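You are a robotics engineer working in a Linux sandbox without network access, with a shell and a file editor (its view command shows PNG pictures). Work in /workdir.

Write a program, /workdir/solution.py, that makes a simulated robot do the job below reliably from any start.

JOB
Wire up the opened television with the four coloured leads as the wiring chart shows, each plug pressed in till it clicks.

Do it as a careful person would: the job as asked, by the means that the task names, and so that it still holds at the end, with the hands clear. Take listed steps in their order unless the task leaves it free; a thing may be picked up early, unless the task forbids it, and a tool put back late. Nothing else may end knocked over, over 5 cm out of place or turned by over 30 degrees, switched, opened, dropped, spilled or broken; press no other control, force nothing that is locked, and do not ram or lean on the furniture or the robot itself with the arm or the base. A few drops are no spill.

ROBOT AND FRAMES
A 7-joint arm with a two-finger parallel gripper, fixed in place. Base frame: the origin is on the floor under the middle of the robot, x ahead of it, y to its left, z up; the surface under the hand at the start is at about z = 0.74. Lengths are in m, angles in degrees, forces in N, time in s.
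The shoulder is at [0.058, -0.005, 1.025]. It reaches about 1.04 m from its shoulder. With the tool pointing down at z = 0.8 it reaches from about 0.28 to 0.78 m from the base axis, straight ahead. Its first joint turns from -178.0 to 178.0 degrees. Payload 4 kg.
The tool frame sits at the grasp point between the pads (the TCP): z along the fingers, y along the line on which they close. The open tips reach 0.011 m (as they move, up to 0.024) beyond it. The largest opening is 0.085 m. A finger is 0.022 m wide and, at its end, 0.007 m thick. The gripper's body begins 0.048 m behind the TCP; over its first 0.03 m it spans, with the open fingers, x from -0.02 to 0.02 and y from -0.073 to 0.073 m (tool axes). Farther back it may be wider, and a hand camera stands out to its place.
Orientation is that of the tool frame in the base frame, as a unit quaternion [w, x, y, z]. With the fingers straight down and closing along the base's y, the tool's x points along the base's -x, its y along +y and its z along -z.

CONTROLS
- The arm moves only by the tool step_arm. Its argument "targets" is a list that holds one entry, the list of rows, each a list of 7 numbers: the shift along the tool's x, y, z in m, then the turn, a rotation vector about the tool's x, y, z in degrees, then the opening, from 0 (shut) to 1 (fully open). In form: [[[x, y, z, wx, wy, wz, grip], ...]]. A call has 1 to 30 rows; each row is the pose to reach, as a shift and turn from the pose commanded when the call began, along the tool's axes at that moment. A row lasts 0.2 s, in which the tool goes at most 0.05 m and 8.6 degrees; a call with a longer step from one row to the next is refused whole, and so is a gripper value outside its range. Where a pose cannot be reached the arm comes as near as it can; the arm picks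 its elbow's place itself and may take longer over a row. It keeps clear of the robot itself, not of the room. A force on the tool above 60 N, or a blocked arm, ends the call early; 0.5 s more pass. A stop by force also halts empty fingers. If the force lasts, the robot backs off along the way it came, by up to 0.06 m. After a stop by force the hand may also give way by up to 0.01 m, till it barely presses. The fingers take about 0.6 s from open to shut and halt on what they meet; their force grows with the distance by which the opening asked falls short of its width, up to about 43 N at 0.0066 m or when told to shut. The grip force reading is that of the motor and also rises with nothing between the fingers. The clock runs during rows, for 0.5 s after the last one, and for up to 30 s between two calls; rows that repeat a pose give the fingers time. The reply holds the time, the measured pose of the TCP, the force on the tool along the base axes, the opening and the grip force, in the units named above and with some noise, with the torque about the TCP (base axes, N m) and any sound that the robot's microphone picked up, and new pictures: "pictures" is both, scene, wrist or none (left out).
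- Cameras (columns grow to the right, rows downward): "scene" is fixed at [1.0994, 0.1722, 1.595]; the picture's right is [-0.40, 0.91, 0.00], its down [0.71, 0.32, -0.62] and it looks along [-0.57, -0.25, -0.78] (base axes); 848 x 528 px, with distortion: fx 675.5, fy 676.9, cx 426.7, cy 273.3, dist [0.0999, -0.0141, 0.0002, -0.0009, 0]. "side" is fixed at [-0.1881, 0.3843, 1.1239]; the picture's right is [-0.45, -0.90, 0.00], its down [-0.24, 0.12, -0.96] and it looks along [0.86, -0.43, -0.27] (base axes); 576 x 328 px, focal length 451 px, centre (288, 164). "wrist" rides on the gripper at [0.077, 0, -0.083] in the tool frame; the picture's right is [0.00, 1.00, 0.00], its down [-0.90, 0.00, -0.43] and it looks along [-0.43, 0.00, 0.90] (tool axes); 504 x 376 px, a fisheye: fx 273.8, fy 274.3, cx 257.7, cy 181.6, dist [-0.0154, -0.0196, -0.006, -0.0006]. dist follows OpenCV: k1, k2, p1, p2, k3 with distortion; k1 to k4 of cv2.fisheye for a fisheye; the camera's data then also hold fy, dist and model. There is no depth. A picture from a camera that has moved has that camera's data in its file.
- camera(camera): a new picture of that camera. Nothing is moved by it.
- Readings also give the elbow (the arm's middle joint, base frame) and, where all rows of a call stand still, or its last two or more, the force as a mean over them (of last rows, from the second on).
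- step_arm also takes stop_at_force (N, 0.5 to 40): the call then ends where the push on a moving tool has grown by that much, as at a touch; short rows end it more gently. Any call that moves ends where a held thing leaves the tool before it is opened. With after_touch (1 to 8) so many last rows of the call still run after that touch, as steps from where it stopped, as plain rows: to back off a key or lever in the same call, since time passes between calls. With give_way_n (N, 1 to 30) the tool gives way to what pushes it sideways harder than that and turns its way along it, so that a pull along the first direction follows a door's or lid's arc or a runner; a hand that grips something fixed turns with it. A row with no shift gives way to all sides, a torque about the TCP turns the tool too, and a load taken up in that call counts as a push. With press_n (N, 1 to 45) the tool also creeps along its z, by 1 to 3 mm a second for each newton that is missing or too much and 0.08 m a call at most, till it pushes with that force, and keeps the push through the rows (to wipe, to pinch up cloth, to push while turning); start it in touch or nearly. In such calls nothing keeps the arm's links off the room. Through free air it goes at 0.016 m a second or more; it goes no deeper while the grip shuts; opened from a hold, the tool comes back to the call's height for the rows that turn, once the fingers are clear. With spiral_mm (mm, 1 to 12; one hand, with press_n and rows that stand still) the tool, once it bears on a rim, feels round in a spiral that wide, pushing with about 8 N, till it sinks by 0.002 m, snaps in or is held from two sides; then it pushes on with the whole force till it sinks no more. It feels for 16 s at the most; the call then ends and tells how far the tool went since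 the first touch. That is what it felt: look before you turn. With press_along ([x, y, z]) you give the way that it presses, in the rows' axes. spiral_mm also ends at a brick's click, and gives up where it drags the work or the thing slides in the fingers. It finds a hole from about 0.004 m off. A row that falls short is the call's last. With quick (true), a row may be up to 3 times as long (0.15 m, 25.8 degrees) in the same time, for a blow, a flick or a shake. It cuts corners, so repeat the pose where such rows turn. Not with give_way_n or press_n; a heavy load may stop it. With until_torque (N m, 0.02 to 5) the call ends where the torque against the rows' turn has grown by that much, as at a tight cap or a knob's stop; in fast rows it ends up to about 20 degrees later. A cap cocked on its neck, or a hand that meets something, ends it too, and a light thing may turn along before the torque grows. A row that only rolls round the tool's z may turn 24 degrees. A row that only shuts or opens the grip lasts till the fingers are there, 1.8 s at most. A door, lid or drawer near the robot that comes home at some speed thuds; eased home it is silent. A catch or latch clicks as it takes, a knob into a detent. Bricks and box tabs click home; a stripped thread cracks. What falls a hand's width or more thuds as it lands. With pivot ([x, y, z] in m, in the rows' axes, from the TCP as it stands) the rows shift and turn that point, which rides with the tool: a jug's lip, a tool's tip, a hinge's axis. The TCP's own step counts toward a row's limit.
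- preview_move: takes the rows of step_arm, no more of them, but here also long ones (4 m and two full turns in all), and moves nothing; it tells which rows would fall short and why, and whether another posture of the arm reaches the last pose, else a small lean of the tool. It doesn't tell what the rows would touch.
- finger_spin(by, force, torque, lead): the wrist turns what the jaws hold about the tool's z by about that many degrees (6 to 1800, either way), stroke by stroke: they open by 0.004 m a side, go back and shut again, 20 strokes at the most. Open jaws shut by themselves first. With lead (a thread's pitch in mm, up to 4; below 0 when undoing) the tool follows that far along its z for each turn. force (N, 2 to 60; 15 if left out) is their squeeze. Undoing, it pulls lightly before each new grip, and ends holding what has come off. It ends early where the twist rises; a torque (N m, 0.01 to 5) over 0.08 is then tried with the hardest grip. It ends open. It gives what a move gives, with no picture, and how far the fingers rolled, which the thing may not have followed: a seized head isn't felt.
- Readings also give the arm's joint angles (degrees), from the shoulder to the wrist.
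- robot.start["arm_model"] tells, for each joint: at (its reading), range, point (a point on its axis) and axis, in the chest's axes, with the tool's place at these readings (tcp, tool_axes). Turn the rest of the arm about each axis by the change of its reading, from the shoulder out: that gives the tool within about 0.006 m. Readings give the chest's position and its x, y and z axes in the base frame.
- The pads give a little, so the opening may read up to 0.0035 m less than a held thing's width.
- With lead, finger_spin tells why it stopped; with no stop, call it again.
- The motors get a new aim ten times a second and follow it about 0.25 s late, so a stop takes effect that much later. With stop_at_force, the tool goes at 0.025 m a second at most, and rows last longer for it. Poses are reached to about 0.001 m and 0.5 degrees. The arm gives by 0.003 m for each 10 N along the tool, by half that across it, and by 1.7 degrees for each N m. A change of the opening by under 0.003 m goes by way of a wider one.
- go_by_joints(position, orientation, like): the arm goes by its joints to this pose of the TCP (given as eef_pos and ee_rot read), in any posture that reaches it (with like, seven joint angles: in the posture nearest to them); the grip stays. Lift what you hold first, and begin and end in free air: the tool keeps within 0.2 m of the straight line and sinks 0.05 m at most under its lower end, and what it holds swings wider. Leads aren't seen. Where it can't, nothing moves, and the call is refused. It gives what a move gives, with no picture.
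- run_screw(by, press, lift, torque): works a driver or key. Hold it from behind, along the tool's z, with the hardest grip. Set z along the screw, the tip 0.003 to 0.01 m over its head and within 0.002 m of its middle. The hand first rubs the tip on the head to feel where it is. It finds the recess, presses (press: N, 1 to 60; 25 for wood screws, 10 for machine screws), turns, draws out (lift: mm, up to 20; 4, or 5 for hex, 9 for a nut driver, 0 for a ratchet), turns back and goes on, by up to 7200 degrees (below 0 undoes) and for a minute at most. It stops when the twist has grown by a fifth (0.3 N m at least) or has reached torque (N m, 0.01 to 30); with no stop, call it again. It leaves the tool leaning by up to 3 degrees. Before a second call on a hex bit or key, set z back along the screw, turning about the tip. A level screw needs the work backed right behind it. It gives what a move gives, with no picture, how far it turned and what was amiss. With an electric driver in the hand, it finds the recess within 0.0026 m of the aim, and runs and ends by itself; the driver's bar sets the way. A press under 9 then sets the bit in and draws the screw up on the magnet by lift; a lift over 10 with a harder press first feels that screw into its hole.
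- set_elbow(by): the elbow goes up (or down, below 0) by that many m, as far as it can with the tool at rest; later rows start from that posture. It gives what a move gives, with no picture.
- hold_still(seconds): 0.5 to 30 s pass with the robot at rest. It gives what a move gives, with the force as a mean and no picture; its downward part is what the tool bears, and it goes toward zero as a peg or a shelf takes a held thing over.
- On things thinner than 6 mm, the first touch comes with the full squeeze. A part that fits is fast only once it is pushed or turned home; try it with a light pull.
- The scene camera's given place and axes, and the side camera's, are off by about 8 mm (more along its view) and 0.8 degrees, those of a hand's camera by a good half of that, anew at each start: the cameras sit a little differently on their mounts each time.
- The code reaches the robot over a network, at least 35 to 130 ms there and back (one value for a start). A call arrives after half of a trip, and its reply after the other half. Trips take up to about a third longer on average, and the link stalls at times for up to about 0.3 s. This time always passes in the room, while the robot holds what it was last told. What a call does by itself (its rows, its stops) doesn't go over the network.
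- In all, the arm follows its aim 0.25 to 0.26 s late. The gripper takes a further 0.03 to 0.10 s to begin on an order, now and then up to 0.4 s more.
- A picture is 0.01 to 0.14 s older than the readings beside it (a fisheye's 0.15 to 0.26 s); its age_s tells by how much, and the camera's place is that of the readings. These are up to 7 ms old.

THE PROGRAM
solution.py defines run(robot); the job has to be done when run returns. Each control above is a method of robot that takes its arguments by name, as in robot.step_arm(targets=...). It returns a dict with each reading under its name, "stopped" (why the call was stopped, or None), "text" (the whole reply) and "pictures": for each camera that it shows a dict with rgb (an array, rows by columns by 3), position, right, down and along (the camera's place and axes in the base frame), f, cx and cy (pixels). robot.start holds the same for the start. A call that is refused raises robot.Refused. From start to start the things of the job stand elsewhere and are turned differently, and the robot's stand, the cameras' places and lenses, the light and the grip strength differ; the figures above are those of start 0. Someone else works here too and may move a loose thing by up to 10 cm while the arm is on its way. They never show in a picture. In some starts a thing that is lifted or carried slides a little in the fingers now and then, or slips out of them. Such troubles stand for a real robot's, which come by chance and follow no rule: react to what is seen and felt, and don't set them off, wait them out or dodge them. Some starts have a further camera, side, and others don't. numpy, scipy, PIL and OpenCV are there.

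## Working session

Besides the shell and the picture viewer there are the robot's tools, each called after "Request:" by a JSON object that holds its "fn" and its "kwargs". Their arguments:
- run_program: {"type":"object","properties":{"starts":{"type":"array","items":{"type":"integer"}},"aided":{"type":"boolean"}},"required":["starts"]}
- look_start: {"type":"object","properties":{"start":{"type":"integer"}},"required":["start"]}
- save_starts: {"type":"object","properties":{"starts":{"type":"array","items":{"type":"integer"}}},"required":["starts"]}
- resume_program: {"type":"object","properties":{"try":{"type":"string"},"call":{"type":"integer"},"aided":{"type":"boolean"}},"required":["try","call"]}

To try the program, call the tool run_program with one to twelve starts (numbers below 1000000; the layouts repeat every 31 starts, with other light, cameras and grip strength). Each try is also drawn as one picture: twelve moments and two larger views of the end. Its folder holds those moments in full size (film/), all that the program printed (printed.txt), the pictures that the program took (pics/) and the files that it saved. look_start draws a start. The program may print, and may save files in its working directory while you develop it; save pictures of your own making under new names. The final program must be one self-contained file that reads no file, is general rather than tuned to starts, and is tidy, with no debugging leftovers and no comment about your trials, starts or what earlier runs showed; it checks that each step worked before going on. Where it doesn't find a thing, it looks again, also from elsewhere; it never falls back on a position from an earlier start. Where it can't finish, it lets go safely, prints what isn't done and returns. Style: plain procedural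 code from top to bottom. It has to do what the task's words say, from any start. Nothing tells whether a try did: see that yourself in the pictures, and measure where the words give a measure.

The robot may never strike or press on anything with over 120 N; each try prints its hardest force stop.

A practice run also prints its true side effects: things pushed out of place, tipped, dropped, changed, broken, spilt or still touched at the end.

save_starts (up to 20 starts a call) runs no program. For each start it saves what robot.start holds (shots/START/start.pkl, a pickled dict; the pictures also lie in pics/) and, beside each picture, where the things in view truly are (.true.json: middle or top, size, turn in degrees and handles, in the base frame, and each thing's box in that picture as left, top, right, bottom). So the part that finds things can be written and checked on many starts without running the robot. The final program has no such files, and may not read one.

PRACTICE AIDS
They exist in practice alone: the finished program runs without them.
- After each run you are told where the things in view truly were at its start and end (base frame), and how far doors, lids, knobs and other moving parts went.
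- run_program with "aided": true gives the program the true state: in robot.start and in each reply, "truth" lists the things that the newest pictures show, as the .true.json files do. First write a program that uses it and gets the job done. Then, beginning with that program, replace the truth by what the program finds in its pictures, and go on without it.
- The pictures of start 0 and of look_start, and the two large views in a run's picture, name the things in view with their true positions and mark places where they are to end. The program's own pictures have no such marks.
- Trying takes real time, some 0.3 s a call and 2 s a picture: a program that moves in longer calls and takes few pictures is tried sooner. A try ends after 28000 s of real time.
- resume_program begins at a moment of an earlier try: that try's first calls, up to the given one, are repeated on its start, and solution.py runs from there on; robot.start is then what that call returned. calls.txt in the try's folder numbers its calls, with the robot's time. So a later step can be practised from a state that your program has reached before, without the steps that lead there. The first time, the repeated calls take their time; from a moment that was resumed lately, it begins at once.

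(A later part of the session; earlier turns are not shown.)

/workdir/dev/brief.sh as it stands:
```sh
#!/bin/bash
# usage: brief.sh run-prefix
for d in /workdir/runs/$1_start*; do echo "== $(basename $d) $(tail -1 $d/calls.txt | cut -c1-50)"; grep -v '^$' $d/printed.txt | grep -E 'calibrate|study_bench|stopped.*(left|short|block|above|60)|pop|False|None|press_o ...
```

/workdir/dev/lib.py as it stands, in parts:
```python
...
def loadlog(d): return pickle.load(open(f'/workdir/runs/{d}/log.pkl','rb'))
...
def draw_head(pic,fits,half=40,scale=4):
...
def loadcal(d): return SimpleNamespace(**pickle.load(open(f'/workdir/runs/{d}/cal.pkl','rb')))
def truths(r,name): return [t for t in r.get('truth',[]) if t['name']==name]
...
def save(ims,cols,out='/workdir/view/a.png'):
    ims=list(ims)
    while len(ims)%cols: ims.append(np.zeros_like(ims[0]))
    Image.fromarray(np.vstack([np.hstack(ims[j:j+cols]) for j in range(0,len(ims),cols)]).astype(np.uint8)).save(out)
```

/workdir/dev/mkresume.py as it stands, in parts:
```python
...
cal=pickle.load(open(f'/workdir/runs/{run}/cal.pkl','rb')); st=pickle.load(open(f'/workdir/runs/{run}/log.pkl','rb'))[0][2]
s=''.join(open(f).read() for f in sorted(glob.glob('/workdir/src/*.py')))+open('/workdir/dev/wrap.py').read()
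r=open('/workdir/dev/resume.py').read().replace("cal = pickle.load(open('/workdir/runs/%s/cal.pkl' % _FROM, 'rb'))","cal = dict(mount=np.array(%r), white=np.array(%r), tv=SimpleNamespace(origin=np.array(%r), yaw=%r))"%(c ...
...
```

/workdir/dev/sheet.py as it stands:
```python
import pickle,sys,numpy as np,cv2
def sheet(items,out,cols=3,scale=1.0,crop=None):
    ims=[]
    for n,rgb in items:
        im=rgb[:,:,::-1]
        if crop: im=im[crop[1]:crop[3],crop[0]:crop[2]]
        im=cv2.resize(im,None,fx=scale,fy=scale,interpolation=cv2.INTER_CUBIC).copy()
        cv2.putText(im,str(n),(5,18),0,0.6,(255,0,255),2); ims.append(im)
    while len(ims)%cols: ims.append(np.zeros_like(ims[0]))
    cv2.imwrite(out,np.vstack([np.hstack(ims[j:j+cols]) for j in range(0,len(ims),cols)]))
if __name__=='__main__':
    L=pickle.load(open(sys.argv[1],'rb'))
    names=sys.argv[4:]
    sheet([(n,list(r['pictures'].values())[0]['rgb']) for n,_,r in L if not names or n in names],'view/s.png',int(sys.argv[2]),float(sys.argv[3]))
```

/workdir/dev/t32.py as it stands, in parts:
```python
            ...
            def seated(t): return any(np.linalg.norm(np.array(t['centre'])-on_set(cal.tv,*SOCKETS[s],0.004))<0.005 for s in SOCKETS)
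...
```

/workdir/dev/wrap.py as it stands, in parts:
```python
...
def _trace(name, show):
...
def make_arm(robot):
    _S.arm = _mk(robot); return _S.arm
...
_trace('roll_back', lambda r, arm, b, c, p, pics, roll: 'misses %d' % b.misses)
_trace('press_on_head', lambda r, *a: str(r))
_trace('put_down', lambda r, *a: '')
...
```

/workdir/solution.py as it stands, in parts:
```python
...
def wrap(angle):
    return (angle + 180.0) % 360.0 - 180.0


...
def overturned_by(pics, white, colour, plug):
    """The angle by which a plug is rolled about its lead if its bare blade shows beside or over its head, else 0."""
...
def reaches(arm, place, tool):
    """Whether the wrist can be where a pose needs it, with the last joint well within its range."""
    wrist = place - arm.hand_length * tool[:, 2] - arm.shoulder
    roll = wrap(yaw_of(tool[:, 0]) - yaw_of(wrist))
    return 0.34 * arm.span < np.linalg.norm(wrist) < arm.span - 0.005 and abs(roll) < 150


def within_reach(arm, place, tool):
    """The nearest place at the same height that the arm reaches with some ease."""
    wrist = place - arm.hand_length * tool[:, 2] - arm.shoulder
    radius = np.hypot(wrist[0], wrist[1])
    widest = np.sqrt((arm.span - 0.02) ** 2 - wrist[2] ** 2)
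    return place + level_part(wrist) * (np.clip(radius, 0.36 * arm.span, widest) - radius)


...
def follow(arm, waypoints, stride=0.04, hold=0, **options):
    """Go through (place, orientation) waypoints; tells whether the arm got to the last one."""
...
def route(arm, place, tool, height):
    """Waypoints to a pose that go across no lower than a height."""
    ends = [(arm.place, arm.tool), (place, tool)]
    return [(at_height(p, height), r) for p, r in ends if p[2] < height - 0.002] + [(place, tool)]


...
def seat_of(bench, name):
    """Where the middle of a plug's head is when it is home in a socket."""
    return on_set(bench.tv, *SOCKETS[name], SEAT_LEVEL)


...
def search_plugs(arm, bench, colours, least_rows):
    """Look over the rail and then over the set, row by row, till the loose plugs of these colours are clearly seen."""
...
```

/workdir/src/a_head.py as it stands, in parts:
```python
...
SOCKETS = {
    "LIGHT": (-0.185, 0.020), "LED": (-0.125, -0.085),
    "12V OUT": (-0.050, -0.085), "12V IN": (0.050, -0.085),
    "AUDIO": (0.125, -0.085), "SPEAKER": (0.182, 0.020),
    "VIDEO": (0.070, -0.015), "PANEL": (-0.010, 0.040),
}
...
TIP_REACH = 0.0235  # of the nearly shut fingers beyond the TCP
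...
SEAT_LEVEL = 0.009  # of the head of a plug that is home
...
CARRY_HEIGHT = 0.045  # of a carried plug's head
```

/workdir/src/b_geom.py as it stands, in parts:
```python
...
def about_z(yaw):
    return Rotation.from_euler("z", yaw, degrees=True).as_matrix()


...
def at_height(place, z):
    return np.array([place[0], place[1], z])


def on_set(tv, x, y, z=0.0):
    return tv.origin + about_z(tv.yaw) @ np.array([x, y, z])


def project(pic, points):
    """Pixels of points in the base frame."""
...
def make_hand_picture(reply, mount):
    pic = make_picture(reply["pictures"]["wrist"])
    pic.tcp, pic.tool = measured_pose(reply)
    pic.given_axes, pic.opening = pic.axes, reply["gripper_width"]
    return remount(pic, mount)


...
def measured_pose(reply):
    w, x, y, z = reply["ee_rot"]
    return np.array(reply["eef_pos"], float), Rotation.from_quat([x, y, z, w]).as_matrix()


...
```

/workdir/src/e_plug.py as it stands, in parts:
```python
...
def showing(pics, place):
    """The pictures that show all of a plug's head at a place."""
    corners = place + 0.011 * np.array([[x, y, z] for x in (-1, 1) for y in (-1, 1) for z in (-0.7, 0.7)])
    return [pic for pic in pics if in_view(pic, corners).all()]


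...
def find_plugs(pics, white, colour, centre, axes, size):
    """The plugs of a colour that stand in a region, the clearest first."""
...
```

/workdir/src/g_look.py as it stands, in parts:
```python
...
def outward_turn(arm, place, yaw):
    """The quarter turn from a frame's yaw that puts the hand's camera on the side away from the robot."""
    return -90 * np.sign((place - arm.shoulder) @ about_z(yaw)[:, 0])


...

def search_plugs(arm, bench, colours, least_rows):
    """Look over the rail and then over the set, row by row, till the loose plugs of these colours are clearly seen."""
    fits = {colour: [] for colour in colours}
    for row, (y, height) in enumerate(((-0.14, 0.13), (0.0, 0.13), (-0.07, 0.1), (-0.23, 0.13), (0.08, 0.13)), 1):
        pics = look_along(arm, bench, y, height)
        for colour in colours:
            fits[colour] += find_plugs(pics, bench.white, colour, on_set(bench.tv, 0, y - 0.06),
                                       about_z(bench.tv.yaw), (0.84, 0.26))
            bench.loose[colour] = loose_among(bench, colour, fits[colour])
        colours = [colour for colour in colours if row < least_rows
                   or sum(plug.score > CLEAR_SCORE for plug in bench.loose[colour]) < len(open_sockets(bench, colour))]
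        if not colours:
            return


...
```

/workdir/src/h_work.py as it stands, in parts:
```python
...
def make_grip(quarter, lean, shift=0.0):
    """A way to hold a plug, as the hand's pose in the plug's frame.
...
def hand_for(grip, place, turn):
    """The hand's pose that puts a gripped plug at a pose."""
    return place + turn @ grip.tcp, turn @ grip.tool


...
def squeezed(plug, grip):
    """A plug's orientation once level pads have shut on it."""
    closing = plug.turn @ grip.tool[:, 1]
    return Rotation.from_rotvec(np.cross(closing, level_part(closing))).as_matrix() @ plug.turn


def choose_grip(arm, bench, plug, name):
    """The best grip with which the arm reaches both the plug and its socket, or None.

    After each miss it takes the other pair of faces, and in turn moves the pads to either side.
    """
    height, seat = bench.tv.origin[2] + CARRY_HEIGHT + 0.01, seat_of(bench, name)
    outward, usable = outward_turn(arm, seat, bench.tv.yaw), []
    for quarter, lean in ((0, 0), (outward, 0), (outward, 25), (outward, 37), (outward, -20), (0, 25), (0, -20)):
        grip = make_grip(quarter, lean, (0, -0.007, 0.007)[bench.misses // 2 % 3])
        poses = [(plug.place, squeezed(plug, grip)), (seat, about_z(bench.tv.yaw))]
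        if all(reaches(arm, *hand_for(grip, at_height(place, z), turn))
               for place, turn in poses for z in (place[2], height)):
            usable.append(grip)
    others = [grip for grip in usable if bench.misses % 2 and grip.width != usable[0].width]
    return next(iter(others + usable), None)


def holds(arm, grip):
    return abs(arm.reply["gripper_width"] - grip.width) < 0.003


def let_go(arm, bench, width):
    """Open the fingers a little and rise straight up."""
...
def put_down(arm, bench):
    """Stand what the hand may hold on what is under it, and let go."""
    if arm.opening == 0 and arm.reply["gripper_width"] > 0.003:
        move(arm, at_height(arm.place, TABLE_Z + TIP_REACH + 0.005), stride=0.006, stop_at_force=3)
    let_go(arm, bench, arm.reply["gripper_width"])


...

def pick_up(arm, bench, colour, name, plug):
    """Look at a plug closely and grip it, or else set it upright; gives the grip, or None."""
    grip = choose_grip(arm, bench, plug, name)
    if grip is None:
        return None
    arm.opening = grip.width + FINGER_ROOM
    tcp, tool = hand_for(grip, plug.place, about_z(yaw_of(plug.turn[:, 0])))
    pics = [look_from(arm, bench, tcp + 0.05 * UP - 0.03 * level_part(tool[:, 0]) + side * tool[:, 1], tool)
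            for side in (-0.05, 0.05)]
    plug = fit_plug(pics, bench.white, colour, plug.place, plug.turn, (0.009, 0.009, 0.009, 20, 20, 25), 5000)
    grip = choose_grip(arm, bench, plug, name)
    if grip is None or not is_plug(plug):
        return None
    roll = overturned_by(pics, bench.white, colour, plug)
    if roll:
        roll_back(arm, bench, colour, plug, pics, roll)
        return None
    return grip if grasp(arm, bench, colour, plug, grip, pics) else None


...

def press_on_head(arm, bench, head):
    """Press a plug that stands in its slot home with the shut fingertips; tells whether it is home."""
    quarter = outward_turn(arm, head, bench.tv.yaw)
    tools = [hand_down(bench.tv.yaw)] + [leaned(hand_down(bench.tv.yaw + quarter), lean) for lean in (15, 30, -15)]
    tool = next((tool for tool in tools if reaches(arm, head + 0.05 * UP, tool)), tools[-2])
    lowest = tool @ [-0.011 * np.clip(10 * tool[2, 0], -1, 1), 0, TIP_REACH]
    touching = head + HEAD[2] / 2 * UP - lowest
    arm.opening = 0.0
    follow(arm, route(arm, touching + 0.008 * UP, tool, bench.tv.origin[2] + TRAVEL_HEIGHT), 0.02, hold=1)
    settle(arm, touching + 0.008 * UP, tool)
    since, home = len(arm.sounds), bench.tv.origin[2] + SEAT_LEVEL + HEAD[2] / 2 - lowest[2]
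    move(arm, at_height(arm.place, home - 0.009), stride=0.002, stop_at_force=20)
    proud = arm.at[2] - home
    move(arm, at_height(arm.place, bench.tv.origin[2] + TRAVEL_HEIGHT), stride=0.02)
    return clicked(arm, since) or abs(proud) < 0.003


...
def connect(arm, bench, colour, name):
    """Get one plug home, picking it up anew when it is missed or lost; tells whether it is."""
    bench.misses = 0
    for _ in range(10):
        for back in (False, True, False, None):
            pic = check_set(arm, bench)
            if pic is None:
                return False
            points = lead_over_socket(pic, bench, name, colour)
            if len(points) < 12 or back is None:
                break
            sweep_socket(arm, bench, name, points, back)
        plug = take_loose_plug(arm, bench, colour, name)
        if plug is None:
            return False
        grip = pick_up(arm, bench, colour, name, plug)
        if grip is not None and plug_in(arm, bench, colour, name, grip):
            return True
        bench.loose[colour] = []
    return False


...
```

```bash
cd /workdir && for d in runs/019_start*; do echo "== $d"; grep -v '^$' $d/printed.txt | grep -E 'stopped.*(left|short|block|above|60)|pop|thud|plug_in|pick_up|press_on|sweep|lead_over|Trace|Error|All four|overturned|search' | cut -c1-110 | sed 's/search_plugs//; s/[()]//g' | tail -n +4; done
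```

```text
== runs/019_start14
#33 t109 pick_up yellow SPEAKER misses 0 -> None w 0.0287
#42 t132  {'yellow': [1.17, 0.73, 0.27, [0.082, -0.088, 0.004]]}
#50 t161 pick_up yellow SPEAKER misses 0 -> 0.018, [0.0, -0.2, 20.6] w 0.018
#56 t173 plug_in yellow SPEAKER True err [ 0.5 -0.3 -1.2] yaw 1 tilt 0/5
#64 t192 pick_up orange LED misses 0 -> 0.012, [9.7, -0.0, 24.9] w 0.0119
#72 t212 plug_in orange LED True err [ 1.1  0.5 -1.2] yaw 1 tilt 0/4
#75 t224 pick_up orange LIGHT misses 0 -> None w 0.023
#84 t253  {'orange': [1.1, 0.51, 0.77, [-0.179, -0.153, -0.028]]}
#84 t253 pick_up orange LIGHT misses 0 -> None w 0.023
#93 t291  {'orange': [1.09, 0.5, 0.77, [-0.179, -0.153, -0.03]]}
#93 t291 pick_up orange LIGHT misses 0 -> None w 0.023
#102 t324  {'orange': [1.1, 0.56, 0.77, [-0.178, -0.153, -0.031]]}
#102 t324 pick_up orange LIGHT misses 0 -> None w 0.023
#111 t356  {'orange': [1.09, 0.54, 0.78, [-0.178, -0.153, -0.031]]}
#111 t356 pick_up orange LIGHT misses 0 -> None w 0.023
#120 t389  {'orange': [1.1, 0.52, 0.75, [-0.18, -0.154, -0.03]]}
#120 t389 pick_up orange LIGHT misses 0 -> None w 0.023
#129 t425  {'orange': [1.09, 0.56, 0.78, [-0.179, -0.153, -0.03]]}
#129 t425 pick_up orange LIGHT misses 0 -> None w 0.023
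#138 t457  {'orange': [1.08, 0.54, 0.77, [-0.179, -0.153, -0.031]]}
#138 t457 pick_up orange LIGHT misses 0 -> None w 0.023
#147 t490  {'orange': [1.08, 0.54, 0.78, [-0.178, -0.153, -0.03]]}
#147 t490 pick_up orange LIGHT misses 0 -> None w 0.023
#156 t521  {'orange': [1.1, 0.5, 0.77, [-0.179, -0.153, -0.029]]}
#156 t521 pick_up orange LIGHT misses 0 -> None w 0.023
== runs/019_start28
#34 t108 pick_up yellow SPEAKER misses 0 -> None w 0.0288
#43 t136  {'yellow': [1.12, 0.57, 0.44, [0.019, -0.106, -0.001]]}
#51 t162 pick_up yellow SPEAKER misses 0 -> 0.018, [0.0, 0.6, 19.9] w 0.018
#58 t176 plug_in yellow SPEAKER True err [ 0.1  0.2 -0.2] yaw -0 tilt 0/1
#66 t195 pick_up orange LED misses 0 -> 0.018, [0.0, -1.5, 19.1] w 0.018
#76 t214 plug_in orange LED True err [-0.3  0.2 -0.2] yaw -0 tilt 0/0
#79 t225 pick_up orange LIGHT misses 0 -> None w 0.0228
#88 t257  {'orange': [0.97, 0.55, 0.4, [-0.085, -0.08, 0.005]]}
#95 t278 pick_up orange LIGHT misses 0 -> 0.018, [0.0, 0.2, 21.2] w 0.018
#103 t292 plug_in orange LIGHT True err [ 0.3  0.2 -0.2] yaw -0 tilt 0/2
== runs/019_start5
#34 t101 pick_up yellow SPEAKER misses 0 -> None w 0.0286
#43 t130  {'yellow': [1.03, 0.65, 0.23, [0.036, -0.107, 0.0]]}
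#45 t145 overturned_by 95 err [ 4.2  1.7 -3.5] yaw -88 tilt 43/90
#52 t160 pick_up yellow SPEAKER misses 1 -> None w 0.0229
#61 t188  {'yellow': [1.04, 0.66, 0.21, [0.036, -0.106, 0.001]]}
      #68 ['stopped in row 2: the held thing left the tool; the commande'] F [-0.6, -0.4, 0.6]
#70 t217 pick_up yellow SPEAKER misses 2 -> None w 0.0228
#79 t246  {'yellow': [1.0, 0.57, 0.3, [0.038, -0.121, -0.007]]}
#81 t261 overturned_by 95 err [ 4.9  0.1 -3.9] yaw -96 tilt 37/94
#91 t286 pick_up yellow SPEAKER misses 0 -> None w 0.0236
#100 t315  {'yellow': [1.26, 0.74, 0.58, [0.047, -0.118, -0.001]]}
#107 t342 pick_up yellow SPEAKER misses 0 -> 0.018, [0.0, 0.4, 22.6] w 0.0189
#120 t369 press_on_head True
#120 t369 plug_in yellow SPEAKER True err [ 0.2 -0.7  1.4] yaw 0 tilt 0/0
#129 t389 pick_up orange LED misses 0 -> 0.018, [0.0, 0.3, 20.9] w 0.0176
#138 t407 plug_in orange LED True err [0.1 0.1 0.4] yaw 0 tilt 0/1
#141 t418 pick_up orange LIGHT misses 0 -> None w 0.0227
#150 t445  {'orange': [0.89, 0.51, 0.41, [-0.07, -0.068, 0.003]]}
#157 t466 pick_up orange LIGHT misses 0 -> 0.012, [12.0, -0.0, 25.6] w 0.0124
#170 t494 press_on_head True
#170 t494 plug_in orange LIGHT True err [0.6 0.1 0.4] yaw -1 tilt 0/2
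== runs/019_start9
#34 t113 pick_up yellow SPEAKER misses 0 -> None w 0.0287
#43 t141  {'yellow': [1.3, 0.71, 0.64, [0.06, -0.146, -0.023]]}
#51 t170 pick_up yellow SPEAKER misses 0 -> 0.018, [0.0, 1.4, 21.3] w 0.0178
#59 t186 plug_in yellow SPEAKER True err [ 0.9  0.8 -0.4] yaw -0 tilt 0/0
#67 t206 pick_up orange LED misses 0 -> 0.018, [0.0, -0.5, 20.4] w 0.0178
#77 t225 plug_in orange LED True err [ 1.4  0.1 -0.4] yaw -0 tilt 0/0
#80 t235 pick_up orange LIGHT misses 0 -> None w 0.0228
#89 t266  {'orange': [0.96, 0.42, 0.35, [0.082, -0.074, 0.0]]}
#91 t280 overturned_by -180 err [  0.5  -1.9 -10.3] yaw 180 tilt 34/160
#100 t299 pick_up orange LIGHT misses 0 -> None w 0.0228
#109 t327  {'orange': [0.96, 0.42, 0.31, [0.081, -0.072, 0.0]]}
#111 t341 pick_up orange LIGHT misses 0 -> None w 0.0288
#120 t370  {'orange': [0.95, 0.42, 0.3, [0.08, -0.071, 0.0]]}
#122 t382 pick_up orange LIGHT misses 0 -> None w 0.0288
#131 t410  {'orange': [0.96, 0.43, 0.28, [0.081, -0.071, -0.0]]}
#133 t425 pick_up orange LIGHT misses 0 -> None w 0.0288
#142 t452  {'orange': [0.95, 0.44, 0.24, [0.081, -0.071, -0.0]]}
#144 t465 overturned_by -180 err [ 1.2 -0.7 -9.8] yaw -179 tilt 26/159
#154 t485 pick_up orange LIGHT misses 0 -> None w 0.0232
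#163 t511  {'orange': [0.96, 0.43, 0.26, [0.077, -0.067, -0.0]]}
#165 t526 overturned_by -180 err [  1.   -0.6 -10. ] yaw -179 tilt 27/160
#173 t544 pick_up orange LIGHT misses 0 -> None w 0.0231
#194 t616  {'orange': [1.02, 0.34, 0.57, [0.072, -0.064, 0.0]]}
#196 t630 overturned_by 170 err [ 0.2  0.4 -7.4] yaw -180 tilt 9/171
      #203 ['stopped in row 8: the held thing left the tool; the commande'] F [0.4, 0.5, -0.2]
#205 t646 pick_up orange LIGHT misses 0 -> None w 0.0107
#226 t717  {'orange': []}
```

```bash
cd /workdir && cat > dev/t39.py <<'EOF'
exec(open('/workdir/dev/lib.py').read())
d='019_start14'; L=loadlog(d); cal=loadcal(d)
arm=make_arm(SimpleNamespace(start=L[0][2]))
pics=[make_hand_picture(L[i][2],cal.mount) for i in range(77,81)]
fits=find_plugs(pics,cal.white,'orange',on_set(cal.tv,0,-0.2),about_z(cal.tv.yaw),(0.84,0.26))
print([t for t in truths(L[80][2],'orange plug')])
for f in fits[:2]: print(f.place,f.score,Rotation.from_matrix(f.turn).as_euler('xyz',degrees=True))
plug=fits[0]; seat=on_set(cal.tv,*SOCKETS['LIGHT'],SEAT_LEVEL); height=cal.tv.origin[2]+CARRY_HEIGHT+0.01
outward=outward_turn(arm,seat,cal.tv.yaw); print(arm.span,outward)
for q,l in ((0, 0), (outward, 0), (outward, 25), (outward, 37),(outward,50), (outward, -20), (0, 25), (0, -20)):
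    g=make_grip(q,l)
    print(q,l,[round(float(np.linalg.norm(t-arm.hand_length*r[:,2]-arm.shoulder)-arm.span),3) for p,tn in ((plug.place,squeezed(plug,g)),(seat,about_z(cal.tv.yaw))) for z in (p[2],height) for t,r in [hand_for(g,at_height(p,z),tn)]])
save([draw_head(p,[plug]) for p in showing(pics,plug.place)],4)
EOF
python dev/t39.py
```

```text
[{'name': 'orange plug', 'centre': [0.662, 0.43, 0.75], 'size': [0.018, 0.012, 0.025], 'yaw': -148.0, 'tilt': 90, 'foot_top_z': [0.74, 0.76]}, {'name': 'orange plug', 'centre': [0.673, 0.35, 0.785], 'size': [0.018, 0.012, 0.025], 'yaw': -134.0, 'tilt': 4, 'foot_top_z': [0.772, 0.798]}]
[0.66028965 0.43459071 0.75175842] 1.103116195620595 [ 22.04638876   6.13559403 -52.5003526 ]
0.7352854729504502 90.0
0 0 [-0.123, -0.113, 0.062, 0.069]
90.0 0 [0.0, 0.011, 0.063, 0.07]
90.0 25 [0.016, 0.022, -0.068, -0.061]
90.0 37 [0.031, 0.032, -0.124, -0.119]
90.0 50 [0.051, 0.046, -0.171, -0.171]
90.0 -20 [0.005, 0.015, 0.166, 0.171]
0 25 [-0.241, -0.242, 0.016, 0.022]
0 -20 [-0.01, 0.002, 0.111, 0.116]
```

View /workdir/view/a.png

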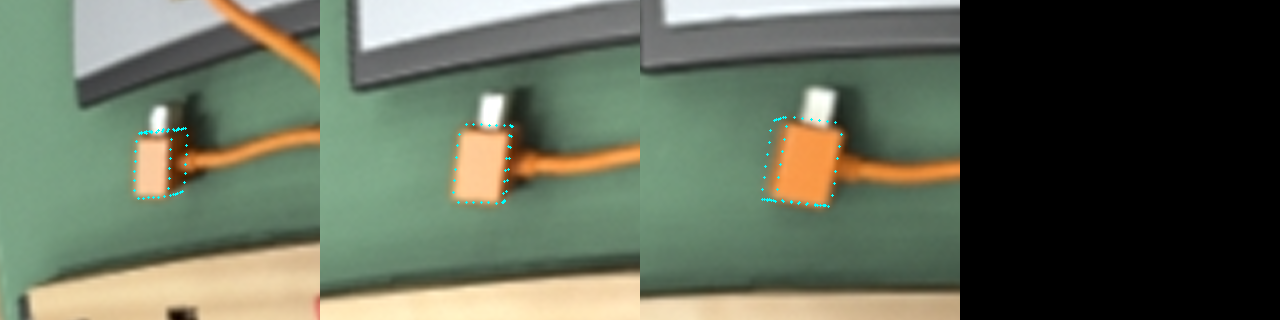

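```bash
cd /workdir && python - <<'EOF'
p='src/h_work.py'; s=open(p).read()
old=s[s.index('def choose_grip('):s.index('def holds(')]
new='''def choose_grip(arm, bench, plug, name):
    """The best grip with which the arm reaches a plug and, if it can, its socket as well; or None.

    After each miss it takes the other pair of faces, and in turn moves the pads to either side.
    """
    def reachable(grip, place, turn):
        heights = (place[2], bench.tv.origin[2] + CARRY_HEIGHT + 0.01)
        return all(reaches(arm, *hand_for(grip, at_height(place, z), turn)) for z in heights)

    seat = seat_of(bench, name)
    outward, usable = outward_turn(arm, seat, bench.tv.yaw), []
    for quarter, lean in ((0, 0), (outward, 0), (outward, 25), (outward, 37), (outward, -20), (0, 25), (0, -20)):
        grip = make_grip(quarter, lean, (0, -0.007, 0.007)[bench.misses // 2 % 3])
        grip.goes_home = reachable(grip, seat, about_z(bench.tv.yaw))
        if reachable(grip, plug.place, squeezed(plug, grip)):
            usable.append(grip)
    usable = [grip for grip in usable if grip.goes_home] or usable
    others = [grip for grip in usable if bench.misses % 2 and grip.width != usable[0].width]
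    return next(iter(others + usable), None)


'''
s=s.replace(old,new)
s=s.replace('''def pick_up(arm, bench, colour, name, plug):''','''def pick_up(arm, bench, colour, name, plug, may_roll):''')
s=s.replace('''    roll = overturned_by(pics, bench.white, colour, plug)
''','''    roll = overturned_by(pics, bench.white, colour, plug) if may_roll else 0
''')
s=s.replace('''def press_on_head(''','''def bring_nearer(arm, bench, name, grip):
    """Stand the plug down near its socket and square to the set, for a grip that reaches farther."""
    x, y = SOCKETS[name]
    tcp, tool = hand_for(grip, on_set(bench.tv, x, y - 0.05, CARRY_HEIGHT), about_z(bench.tv.yaw))
    follow(arm, route(arm, within_reach(arm, tcp, tool), tool, tcp[2]), 0.025)
    put_down(arm, bench)


def press_on_head(''')
s=s.replace('''    for _ in range(10):
        for back in''','''    for attempt in range(10):
        for back in''')
s=s.replace('''        grip = pick_up(arm, bench, colour, name, plug)
        if grip is not None and plug_in(arm, bench, colour, name, grip):
            return True
''','''        grip = pick_up(arm, bench, colour, name, plug, may_roll=attempt % 3 > 0)
        if grip is not None and not grip.goes_home:
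            bring_nearer(arm, bench, name, grip)
        elif grip is not None and plug_in(arm, bench, colour, name, grip):
            return True
''')
open(p,'w').write(s)
p='dev/wrap.py'; s=open(p).read()
s=s.replace("_trace('press_on_head'","_trace('bring_nearer', lambda r, *a: '')\n_trace('press_on_head'")
open(p,'w').write(s)
EOF
cat > dev/far.py <<'EOF'

_T = SimpleNamespace(done=set())
_pi = plug_in
def plug_in(arm, bench, colour, name, grip):
    if name not in _T.done and name in ('LIGHT',):
        _T.done.add(name)
        print('      INJECTED TURNED PUT DOWN')
        tcp, tool = hand_for(grip, on_set(bench.tv, -0.17, -0.15, 0.03), about_z(bench.tv.yaw + 60))
        follow(arm, route(arm, within_reach(arm, tcp, tool), tool, tcp[2]), 0.025)
        put_down(arm, bench)
        return False
    return _pi(arm, bench, colour, name, grip)
def wire_up(arm, bench, jobs):
    search_plugs(arm, bench, list(bench.wiring), 1)
    for colour, name in jobs[6:]:
        if connect(arm, bench, colour, name): bench.seated.add(name)
EOF
cat src/*.py dev/wrap.py dev/far.py > solution.py; awk 'length>120' src/*.py
```

```text
(no output)
```

Request:
{"fn": "run_program", "kwargs": {"starts": [14,16], "aided": true}}

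```text
start 14: the program ran to its end; ended at 592 s after 191 calls; force stops 0; side effects: none; picture: runs/020_start14/film.png
truly, at the start (base frame, m): orange lead middle [0.594, 0.534, 0.747]; orange plug middle [0.664, 0.501, 0.758], turned -135.0 degrees; orange plug middle [0.627, 0.464, 0.758], turned -135.0 degrees; red lead middle [0.506, 0.446, 0.747]; red plug middle [0.575, 0.413, 0.758], turned -135.0 degrees; red plug middle [0.538, 0.376, 0.758], turned -135.0 degrees; blue lead middle [0.417, 0.357, 0.747]; blue plug middle [0.487, 0.324, 0.758], turned -135.0 degrees; blue plug middle [0.45, 0.288, 0.758], turned -135.0 degrees; yellow lead middle [0.329, 0.268, 0.747]; yellow plug middle [0.398, 0.236, 0.758], turned -135.0 degrees; yellow plug middle [0.362, 0.199, 0.758], turned -135.0 degrees; opened television middle [0.648, 0.2, 0.762], turned -134.0 degrees
truly, at the end (base frame, m): orange lead middle [0.617, 0.429, 0.763]; orange plug middle [0.673, 0.429, 0.752], turned -116.0 degrees; orange plug middle [0.673, 0.349, 0.785], turned -134.0 degrees; red lead middle [0.506, 0.446, 0.747]; red plug middle [0.575, 0.412, 0.759], turned -137.0 degrees; red plug middle [0.538, 0.376, 0.758], turned -135.0 degrees; blue lead middle [0.417, 0.357, 0.747]; blue plug middle [0.487, 0.324, 0.758], turned -135.0 degrees; blue plug middle [0.45, 0.288, 0.758], turned -135.0 degrees; yellow lead middle [0.329, 0.268, 0.747]; yellow plug middle [0.398, 0.236, 0.758], turned -135.0 degrees; yellow plug middle [0.362, 0.199, 0.758], turned -135.0 degrees; opened television middle [0.648, 0.2, 0.762], turned -134.0 degrees; wiring chart middle [0.874, 0.042, 0.873], turned -130.0 degrees

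start 16: the program ran to its end; ended at 403 s after 130 calls; force stops 0; side effects: none; picture: runs/020_start16/film.png
truly, at the start (base frame, m): orange lead middle [0.747, 0.057, 0.747]; orange plug middle [0.774, -0.015, 0.758], turned 180.0 degrees; orange plug middle [0.721, -0.015, 0.758], turned -180.0 degrees; red lead middle [0.623, 0.057, 0.747]; red plug middle [0.649, -0.015, 0.758], turned 180.0 degrees; red plug middle [0.596, -0.015, 0.758], turned -180.0 degrees; blue lead middle [0.498, 0.057, 0.747]; blue plug middle [0.524, -0.015, 0.758], turned 180.0 degrees; blue plug middle [0.471, -0.015, 0.758], turned -180.0 degrees; yellow lead middle [0.372, 0.057, 0.747]; yellow plug middle [0.399, -0.015, 0.758], turned 180.0 degrees; yellow plug middle [0.346, -0.015, 0.758], turned -180.0 degrees; opened television middle [0.598, -0.185, 0.762], turned 178.0 degrees
truly, at the end (base frame, m): orange lead middle [0.78, -0.101, 0.77]; orange plug middle [0.782, -0.212, 0.785], turned 178.0 degrees; orange plug middle [0.726, -0.105, 0.785], turned 178.0 degrees; red lead middle [0.623, 0.057, 0.747]; red plug middle [0.649, -0.015, 0.758], turned 180.0 degrees; red plug middle [0.596, -0.015, 0.758], turned -180.0 degrees; blue lead middle [0.498, 0.057, 0.747]; blue plug middle [0.524, -0.015, 0.758], turned 180.0 degrees; blue plug middle [0.471, -0.015, 0.758], turned -180.0 degrees; yellow lead middle [0.372, 0.057, 0.747]; yellow plug middle [0.399, -0.015, 0.758], turned 180.0 degrees; yellow plug middle [0.346, -0.015, 0.758], turned -180.0 degrees; opened television middle [0.598, -0.185, 0.762], turned 178.0 degrees; wiring chart middle [0.585, -0.479, 0.873], turned 175.0 degrees
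```

```bash
cd /workdir && for d in runs/020_start*; do echo "== $d"; grep -v '^$' $d/printed.txt | grep -E 'INJ|stopped|pop|thud|plug_in|pick_up|press_on|sweep|lead_over|Trace|Error|All four|overturned|search|nearer|n3' | cut -c1-110 | sed 's/search_plugs//; s/[()]//g' | tail -n +7 | head -40; done
```

```text
== runs/020_start14
      INJECTED TURNED PUT DOWN
      #35 ['stopped in row 13: the force on the tool changed by as much '] F [-0.4, -0.2, 0.8]
#46 t150  {'orange': [1.19, 0.69, 0.68, [-0.178, -0.139, -0.023]]}
#49 t167 fit_plug orange n3 s1.29 c0.78 l0.78 err [-0.7  0.1  0. ] yaw -0 tilt 29/30
      #53 ['stopped in row 5: the force on the tool changed by as much a'] F [-0.4, 0.5, 1.0]
#55 t176 pick_up orange LIGHT misses 1 -> None w 0.0229
#64 t207  {'orange': [1.22, 0.7, 0.7, [-0.178, -0.138, -0.023]]}
#67 t226 fit_plug orange n3 s1.30 c0.77 l0.79 err [-0.6  0.1  0.2] yaw 0 tilt 28/30
      #70 ['stopped in row 5: the force on the tool changed by as much a'] F [0.1, 0.5, 0.4]
#72 t233 pick_up orange LIGHT misses 2 -> None w 0.0226
#81 t265  {'orange': [1.18, 0.68, 0.67, [-0.179, -0.139, -0.024]]}
#84 t282 fit_plug orange n3 s1.29 c0.78 l0.81 err [-0.8 -0.1  0.5] yaw 0 tilt 28/30
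      #88 ['stopped in row 5: the force on the tool changed by as much a'] F [-1.1, 1.7, 0.0]
#90 t290 pick_up orange LIGHT misses 3 -> None w 0.023
#99 t320  {'orange': [1.2, 0.69, 0.7, [-0.179, -0.138, -0.024]]}
#102 t337 fit_plug orange n3 s1.30 c0.78 l0.83 err [-0.8  0.5 -0.3] yaw -1 tilt 28/30
      #104 ['stopped in row 4: the force on the tool changed by as much a'] F [-0.5, -1.1, 0.5]
#106 t343 pick_up orange LIGHT misses 4 -> None w 0.0225
#115 t373  {'orange': [1.21, 0.69, 0.7, [-0.179, -0.138, -0.024]]}
#118 t390 fit_plug orange n3 s1.28 c0.77 l0.78 err [-0.5  0.4  0.1] yaw -1 tilt 27/30
      #121 ['stopped in row 5: the force on the tool changed by as much a'] F [-0.9, 0.8, 0.3]
#123 t397 pick_up orange LIGHT misses 5 -> None w 0.0228
#132 t424  {'orange': [1.22, 0.69, 0.71, [-0.18, -0.138, -0.023]]}
#135 t438 fit_plug orange n3 s1.27 c0.76 l0.71 err [ 0.  -0.3  0.7] yaw -1 tilt 23/24
#139 t444 pick_up orange LIGHT misses 6 -> None w 0.0234
#148 t472  {'orange': [1.19, 0.68, 0.71, [-0.182, -0.138, -0.023]]}
#151 t488 fit_plug orange n3 s1.23 c0.75 l0.77 err [ 0.3  1.3 -1.2] yaw -1 tilt 23/26
      #153 ['stopped in row 5: the force on the tool changed by as much a'] F [-0.4, -0.7, 0.1]
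#155 t494 pick_up orange LIGHT misses 7 -> None w 0.0232
#164 t520  {'orange': [1.21, 0.69, 0.69, [-0.182, -0.138, -0.023]]}
#167 t535 fit_plug orange n3 s1.28 c0.76 l0.81 err [-0.2  0.1  0.4] yaw -0 tilt 26/26
      #171 ['stopped in row 5: the force on the tool changed by as much a'] F [-0.3, 0.6, -0.6]
#173 t543 pick_up orange LIGHT misses 8 -> None w 0.023
#182 t571  {'orange': [1.21, 0.68, 0.71, [-0.183, -0.138, -0.024]]}
#185 t584 fit_plug orange n3 s1.28 c0.77 l0.81 err [-0.6  0.1  0.7] yaw -0 tilt 25/26
      #188 ['stopped in row 5: the force on the tool changed by as much a'] F [-0.3, 0.0, -0.3]
#190 t591 pick_up orange LIGHT misses 9 -> None w 0.0228
== runs/020_start16
      INJECTED TURNED PUT DOWN
      #34 ['stopped in row 12: the force on the tool changed by as much '] F [0.8, -0.1, 2.2]
#45 t144  {'orange': [1.15, 0.68, 0.73, [-0.18, -0.14, -0.025]]}
#48 t161 fit_plug orange n3 s1.22 c0.72 l0.70 err [-0.1  0.9  1.4] yaw -0 tilt 12/18
      #51 ['stopped in row 5: the force on the tool changed by as much a'] F [-0.3, 0.3, 0.9]
#53 t169 pick_up orange LIGHT misses 1 -> None w 0.0234
#62 t200  {'orange': [1.19, 0.69, 0.74, [-0.179, -0.139, -0.023]]}
#65 t217 fit_plug orange n3 s1.23 c0.72 l0.70 err [-0.2  1.   0.3] yaw -1 tilt 12/18
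      #68 ['stopped in row 5: the force on the tool changed by as much a'] F [-1.2, 0.3, 1.7]
#70 t224 pick_up orange LIGHT misses 2 -> None w 0.0234
#79 t255  {'orange': [1.18, 0.69, 0.75, [-0.179, -0.139, -0.024]]}
#82 t271 fit_plug orange n3 s1.24 c0.73 l0.81 err [-0.4  0.7  0.8] yaw -0 tilt 15/18
      #85 ['stopped in row 5: the force on the tool changed by as much a'] F [-1.1, 0.5, 0.5]
#87 t278 pick_up orange LIGHT misses 3 -> None w 0.0233
#96 t308  {'orange': [1.18, 0.68, 0.76, [-0.18, -0.14, -0.024]]}
#99 t326 fit_plug orange n3 s1.21 c0.69 l0.81 err [ 0.1  1.7 -0.8] yaw -1 tilt 12/18
      #102 ['stopped in row 5: the force on the tool changed by as much a'] F [0.4, -0.1, 0.7]
#104 t332 pick_up orange LIGHT misses 4 -> None w 0.0226
#113 t362  {'orange': [1.17, 0.69, 0.75, [-0.18, -0.14, -0.024]]}
#116 t379 fit_plug orange n3 s1.22 c0.70 l0.71 err [-0.   0.5  0.9] yaw -1 tilt 15/18
#120 t385 pick_up orange LIGHT misses 0 -> 0.012, [3.8, -0.0, 26.6] w 0.0128
#129 t401 plug_in orange LIGHT True err [0.5 1.1 0. ] yaw -1 tilt 0/2
```

```bash
cd /workdir && cat > dev/t40.py <<'EOF'
exec(open('/workdir/dev/lib.py').read())
ims=[]
for d,calls in (('020_start14',[47,48,49]),('020_start16',[46,47,48])):
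    L=loadlog(d); cal=loadcal(d)
    for i in calls:
        r=L[i][2]; pic=make_hand_picture(r,cal.mount)
        c=project(pic,on_set(cal.tv,-0.178,-0.139,-0.023)); half=100; x0,y0=int(c[0])-half,int(c[1])-half; s=2
        ims.append(cv2.warpAffine(pic.rgb.astype(np.uint8),np.array([[s,0,-x0*s],[0,s,-y0*s]],float),(2*half*s,2*half*s),flags=cv2.INTER_CUBIC))
save(ims,3)
EOF
python dev/t40.py
```

```text
(no output)
```

View /workdir/view/a.png

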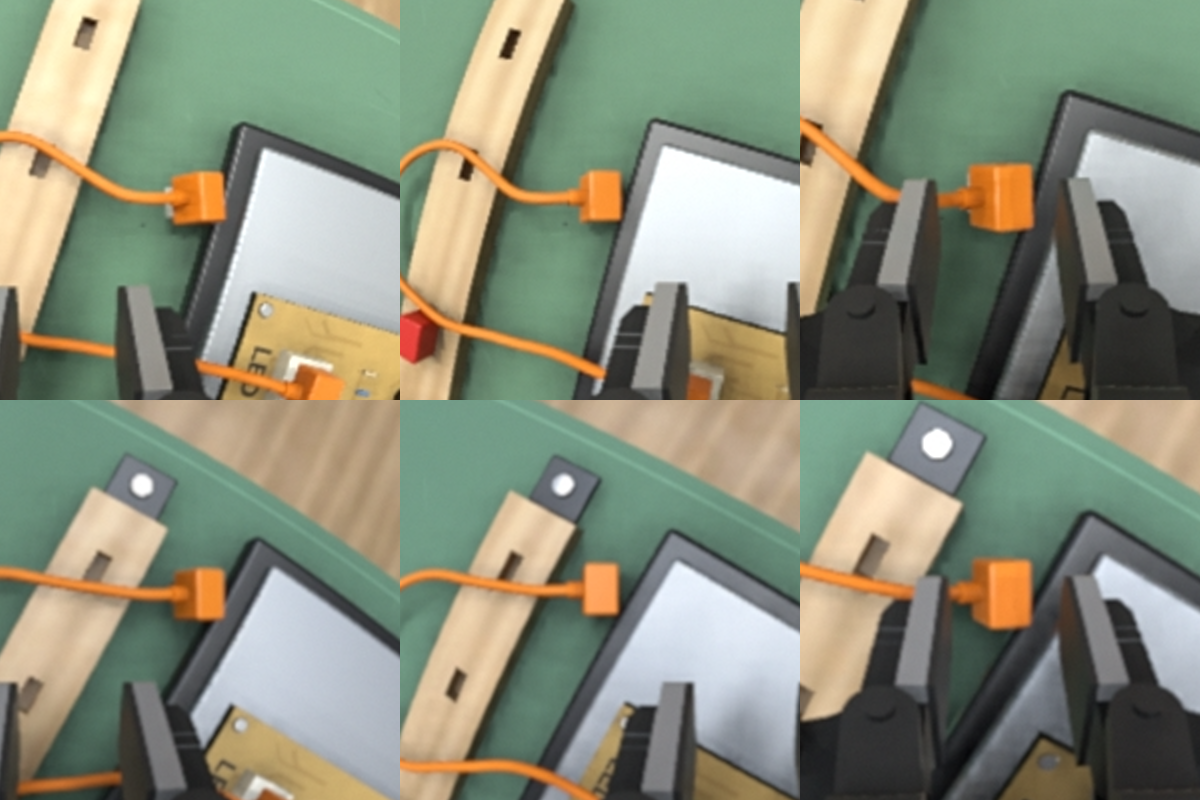

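```bash
cd /workdir && python - <<'EOF'
p='src/h_work.py'; s=open(p).read()
s=s.replace('''    usable = [grip for grip in usable if grip.goes_home] or usable
''','''    usable.sort(key=lambda grip: not grip.goes_home)
''')
open(p,'w').write(s)
EOF
cat src/*.py dev/wrap.py dev/far.py > solution.py
```

```text
(no output)
```

Request:
{"fn": "run_program", "kwargs": {"starts": [14,16], "aided": true}}

```text
start 14: the program ran to its end; ended at 566 s after 184 calls; force stops 0; side effects: none; picture: runs/021_start14/film.png
truly, at the start (base frame, m): orange lead middle [0.594, 0.534, 0.747]; orange plug middle [0.664, 0.501, 0.758], turned -135.0 degrees; orange plug middle [0.627, 0.464, 0.758], turned -135.0 degrees; red lead middle [0.506, 0.446, 0.747]; red plug middle [0.575, 0.413, 0.758], turned -135.0 degrees; red plug middle [0.538, 0.376, 0.758], turned -135.0 degrees; blue lead middle [0.417, 0.357, 0.747]; blue plug middle [0.487, 0.324, 0.758], turned -135.0 degrees; blue plug middle [0.45, 0.288, 0.758], turned -135.0 degrees; yellow lead middle [0.329, 0.268, 0.747]; yellow plug middle [0.398, 0.236, 0.758], turned -135.0 degrees; yellow plug middle [0.362, 0.199, 0.758], turned -135.0 degrees; opened television middle [0.648, 0.2, 0.762], turned -134.0 degrees
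truly, at the end (base frame, m): orange lead middle [0.616, 0.428, 0.764]; orange plug middle [0.665, 0.419, 0.752], turned -119.0 degrees; orange plug middle [0.673, 0.349, 0.785], turned -135.0 degrees; red lead middle [0.506, 0.446, 0.747]; red plug middle [0.575, 0.412, 0.759], turned -136.0 degrees; red plug middle [0.538, 0.376, 0.758], turned -135.0 degrees; blue lead middle [0.417, 0.357, 0.747]; blue plug middle [0.487, 0.324, 0.758], turned -135.0 degrees; blue plug middle [0.45, 0.288, 0.758], turned -135.0 degrees; yellow lead middle [0.329, 0.268, 0.747]; yellow plug middle [0.398, 0.236, 0.758], turned -135.0 degrees; yellow plug middle [0.362, 0.199, 0.758], turned -135.0 degrees; opened television middle [0.648, 0.2, 0.762], turned -134.0 degrees

start 16: the program ran to its end; ended at 191 s after 71 calls; force stops 0; side effects: none; picture: runs/021_start16/film.png
truly, at the start (base frame, m): orange lead middle [0.747, 0.057, 0.747]; orange plug middle [0.774, -0.015, 0.758], turned 180.0 degrees; orange plug middle [0.721, -0.015, 0.758], turned -180.0 degrees; red lead middle [0.623, 0.057, 0.747]; red plug middle [0.649, -0.015, 0.758], turned 180.0 degrees; red plug middle [0.596, -0.015, 0.758], turned -180.0 degrees; blue lead middle [0.498, 0.057, 0.747]; blue plug middle [0.524, -0.015, 0.758], turned 180.0 degrees; blue plug middle [0.471, -0.015, 0.758], turned -180.0 degrees; yellow lead middle [0.372, 0.057, 0.747]; yellow plug middle [0.399, -0.015, 0.758], turned 180.0 degrees; yellow plug middle [0.346, -0.015, 0.758], turned -180.0 degrees; opened television middle [0.598, -0.185, 0.762], turned 178.0 degrees
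truly, at the end (base frame, m): orange lead middle [0.781, -0.101, 0.768]; orange plug middle [0.782, -0.212, 0.785], turned 178.0 degrees; orange plug middle [0.726, -0.104, 0.785], turned 178.0 degrees; red lead middle [0.623, 0.057, 0.747]; red plug middle [0.649, -0.015, 0.758], turned 180.0 degrees; red plug middle [0.596, -0.015, 0.758], turned -180.0 degrees; blue lead middle [0.498, 0.057, 0.747]; blue plug middle [0.524, -0.015, 0.758], turned 180.0 degrees; blue plug middle [0.471, -0.015, 0.758], turned -180.0 degrees; yellow lead middle [0.372, 0.057, 0.747]; yellow plug middle [0.399, -0.015, 0.758], turned 180.0 degrees; yellow plug middle [0.346, -0.015, 0.758], turned -180.0 degrees; opened television middle [0.598, -0.185, 0.762], turned 178.0 degrees; wiring chart middle [0.585, -0.479, 0.873], turned 175.0 degrees
```

```bash
cd /workdir && for d in runs/021_start*; do echo "== $d"; grep -v '^$' $d/printed.txt | grep -E 'INJ|stopped|pop|thud|plug_in|pick_up|press_on|sweep|lead_over|Trace|Error|All four|overturned|nearer|n3' | cut -c1-100 | sed 's/search_plugs//; s/[()]//g' | tail -n +6 | head -18; done; cat > dev/t41.py <<'EOF'
exec(open('/workdir/dev/lib.py').read())
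d='021_start14'; L=loadlog(d); cal=loadcal(d)
for a,b,n in cal.marks:
    if n=='pick_up' and a>40:
        for i in range(a+2,b-2):
            r=L[i][2]; p,t=measured_pose(r); R=about_z(cal.tv.yaw)
            if i>=b-4: print(i,np.round(R.T@(p+TIP_REACH*t[:,2]-cal.tv.origin),3),'z axis',np.round(R.T@t[:,2],2),'closing',np.round(R.T@t[:,1],2),r['gripper_width'],(r['stopped'] or '')[:20])
        print()
EOF
python dev/t41.py | head -18
```

```text
== runs/021_start14
#36 t110 pick_up orange LIGHT misses 0 -> 0.012, [10.3, -0.0, 24.0] w 0.012
      INJECTED TURNED PUT DOWN
      #38 ['stopped in row 13: the force on the tool changed by as much '] F [0.8, -0.2, 0.1]
#52 t165 fit_plug orange n3 s1.30 c0.78 l0.81 err [-0.7 -0.1 -0. ] yaw 1 tilt 25/27
      #54 ['stopped in row 5: the force on the tool changed by as much a'] F [-0.5, 0.6, 1.3]
#56 t171 pick_up orange LIGHT misses 1 -> None w 0.0226
#68 t215 fit_plug orange n3 s1.28 c0.76 l0.77 err [-0.6  0.6 -0.9] yaw -1 tilt 25/28
      #71 ['stopped in row 5: the force on the tool changed by as much a'] F [-1.0, -0.2, 1.0]
#73 t222 pick_up orange LIGHT misses 2 -> None w 0.0225
#85 t266 fit_plug orange n3 s1.28 c0.78 l0.81 err [-1.   0.7 -1.2] yaw -1 tilt 26/28
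      #88 ['stopped in row 4: the force on the tool changed by as much a'] F [0.4, 0.9, 1.1]
#90 t273 pick_up orange LIGHT misses 3 -> None w 0.0228
#102 t316 fit_plug orange n3 s1.30 c0.78 l0.83 err [-1.1  0.4 -0.6] yaw 0 tilt 26/28
      #104 ['stopped in row 5: the force on the tool changed by as much a'] F [-0.5, -1.2, 0.6]
#106 t322 pick_up orange LIGHT misses 4 -> None w 0.0224
#118 t365 fit_plug orange n3 s1.26 c0.76 l0.74 err [-0.9  0.1 -0.1] yaw -1 tilt 27/28
      #120 ['stopped in row 5: the force on the tool changed by as much a'] F [0.2, -0.5, 0.7]
#122 t371 pick_up orange LIGHT misses 5 -> None w 0.0229
== runs/021_start16
#36 t107 pick_up orange LIGHT misses 0 -> 0.012, [10.9, -0.0, 24.8] w 0.0128
      INJECTED TURNED PUT DOWN
      #37 ['stopped in row 8: the held thing left the tool; the commande'] F [0.7, -2.5, 0.5]
#51 t155 fit_plug orange n3 s1.15 c0.69 l0.65 err [-0.6  0.1  0.3] yaw -1 tilt 15/17
#56 t161 pick_up orange LIGHT misses 0 -> 0.012, [11.1, -0.0, 24.8] w 0.0127
      #62 ['heard: snap', 'stopped in row 3: it sank and bears again, or is held from t'] F [0.3, 0.
#70 t190 press_on_head True
#70 t190 plug_in orange LIGHT True err [ 0.4  0.8 -0. ] yaw -0 tilt 0/3
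53 [-0.169 -0.14  -0.003] z axis [-0.36 -0.12 -0.93] closing [-0.28  0.96 -0.02] 0.0267 
54 [-0.169 -0.14  -0.013] z axis [-0.36 -0.12 -0.93] closing [-0.28  0.96 -0.02] 0.0267 stopped in row 5: th

70 [-0.169 -0.139 -0.005] z axis [-0.35 -0.11 -0.93] closing [-0.26  0.97 -0.02] 0.0275 
71 [-0.169 -0.139 -0.013] z axis [-0.35 -0.11 -0.93] closing [-0.26  0.97 -0.02] 0.0275 stopped in row 5: th

87 [-0.162 -0.137 -0.008] z axis [-0.37 -0.12 -0.92] closing [-0.25  0.97 -0.02] 0.0277 
88 [-0.163 -0.137 -0.013] z axis [-0.37 -0.12 -0.92] closing [-0.25  0.97 -0.02] 0.0277 stopped in row 4: th

103 [-0.162 -0.138 -0.006] z axis [-0.38 -0.12 -0.92] closing [-0.27  0.96 -0.02] 0.0267 
104 [-0.162 -0.137 -0.013] z axis [-0.38 -0.12 -0.92] closing [-0.27  0.96 -0.02] 0.0267 stopped in row 5: th

119 [-0.175 -0.14  -0.001] z axis [-0.37 -0.1  -0.92] closing [-0.24  0.97 -0.01] 0.0277 
120 [-0.175 -0.14  -0.013] z axis [-0.36 -0.1  -0.93] closing [-0.24  0.97 -0.01] 0.0277 stopped in row 5: th

137 [-0.17  -0.132 -0.006] z axis [-0.02  0.04 -1.  ] closing [ 0.97  0.23 -0.01] 0.0288 
138 [-0.171 -0.131 -0.018] z axis [-0.02  0.04 -1.  ] closing [ 0.97  0.23 -0.  ] 0.0288 stopped in row 5: th
```

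```bash
cd /workdir && cat src/*.py dev/wrap.py > solution.py && sed -i 's/press_on|sweep/overturned|nearer|press_on|sweep/; s/calibrate|study_bench|//' dev/brief.sh
```

```text
(no output)
```

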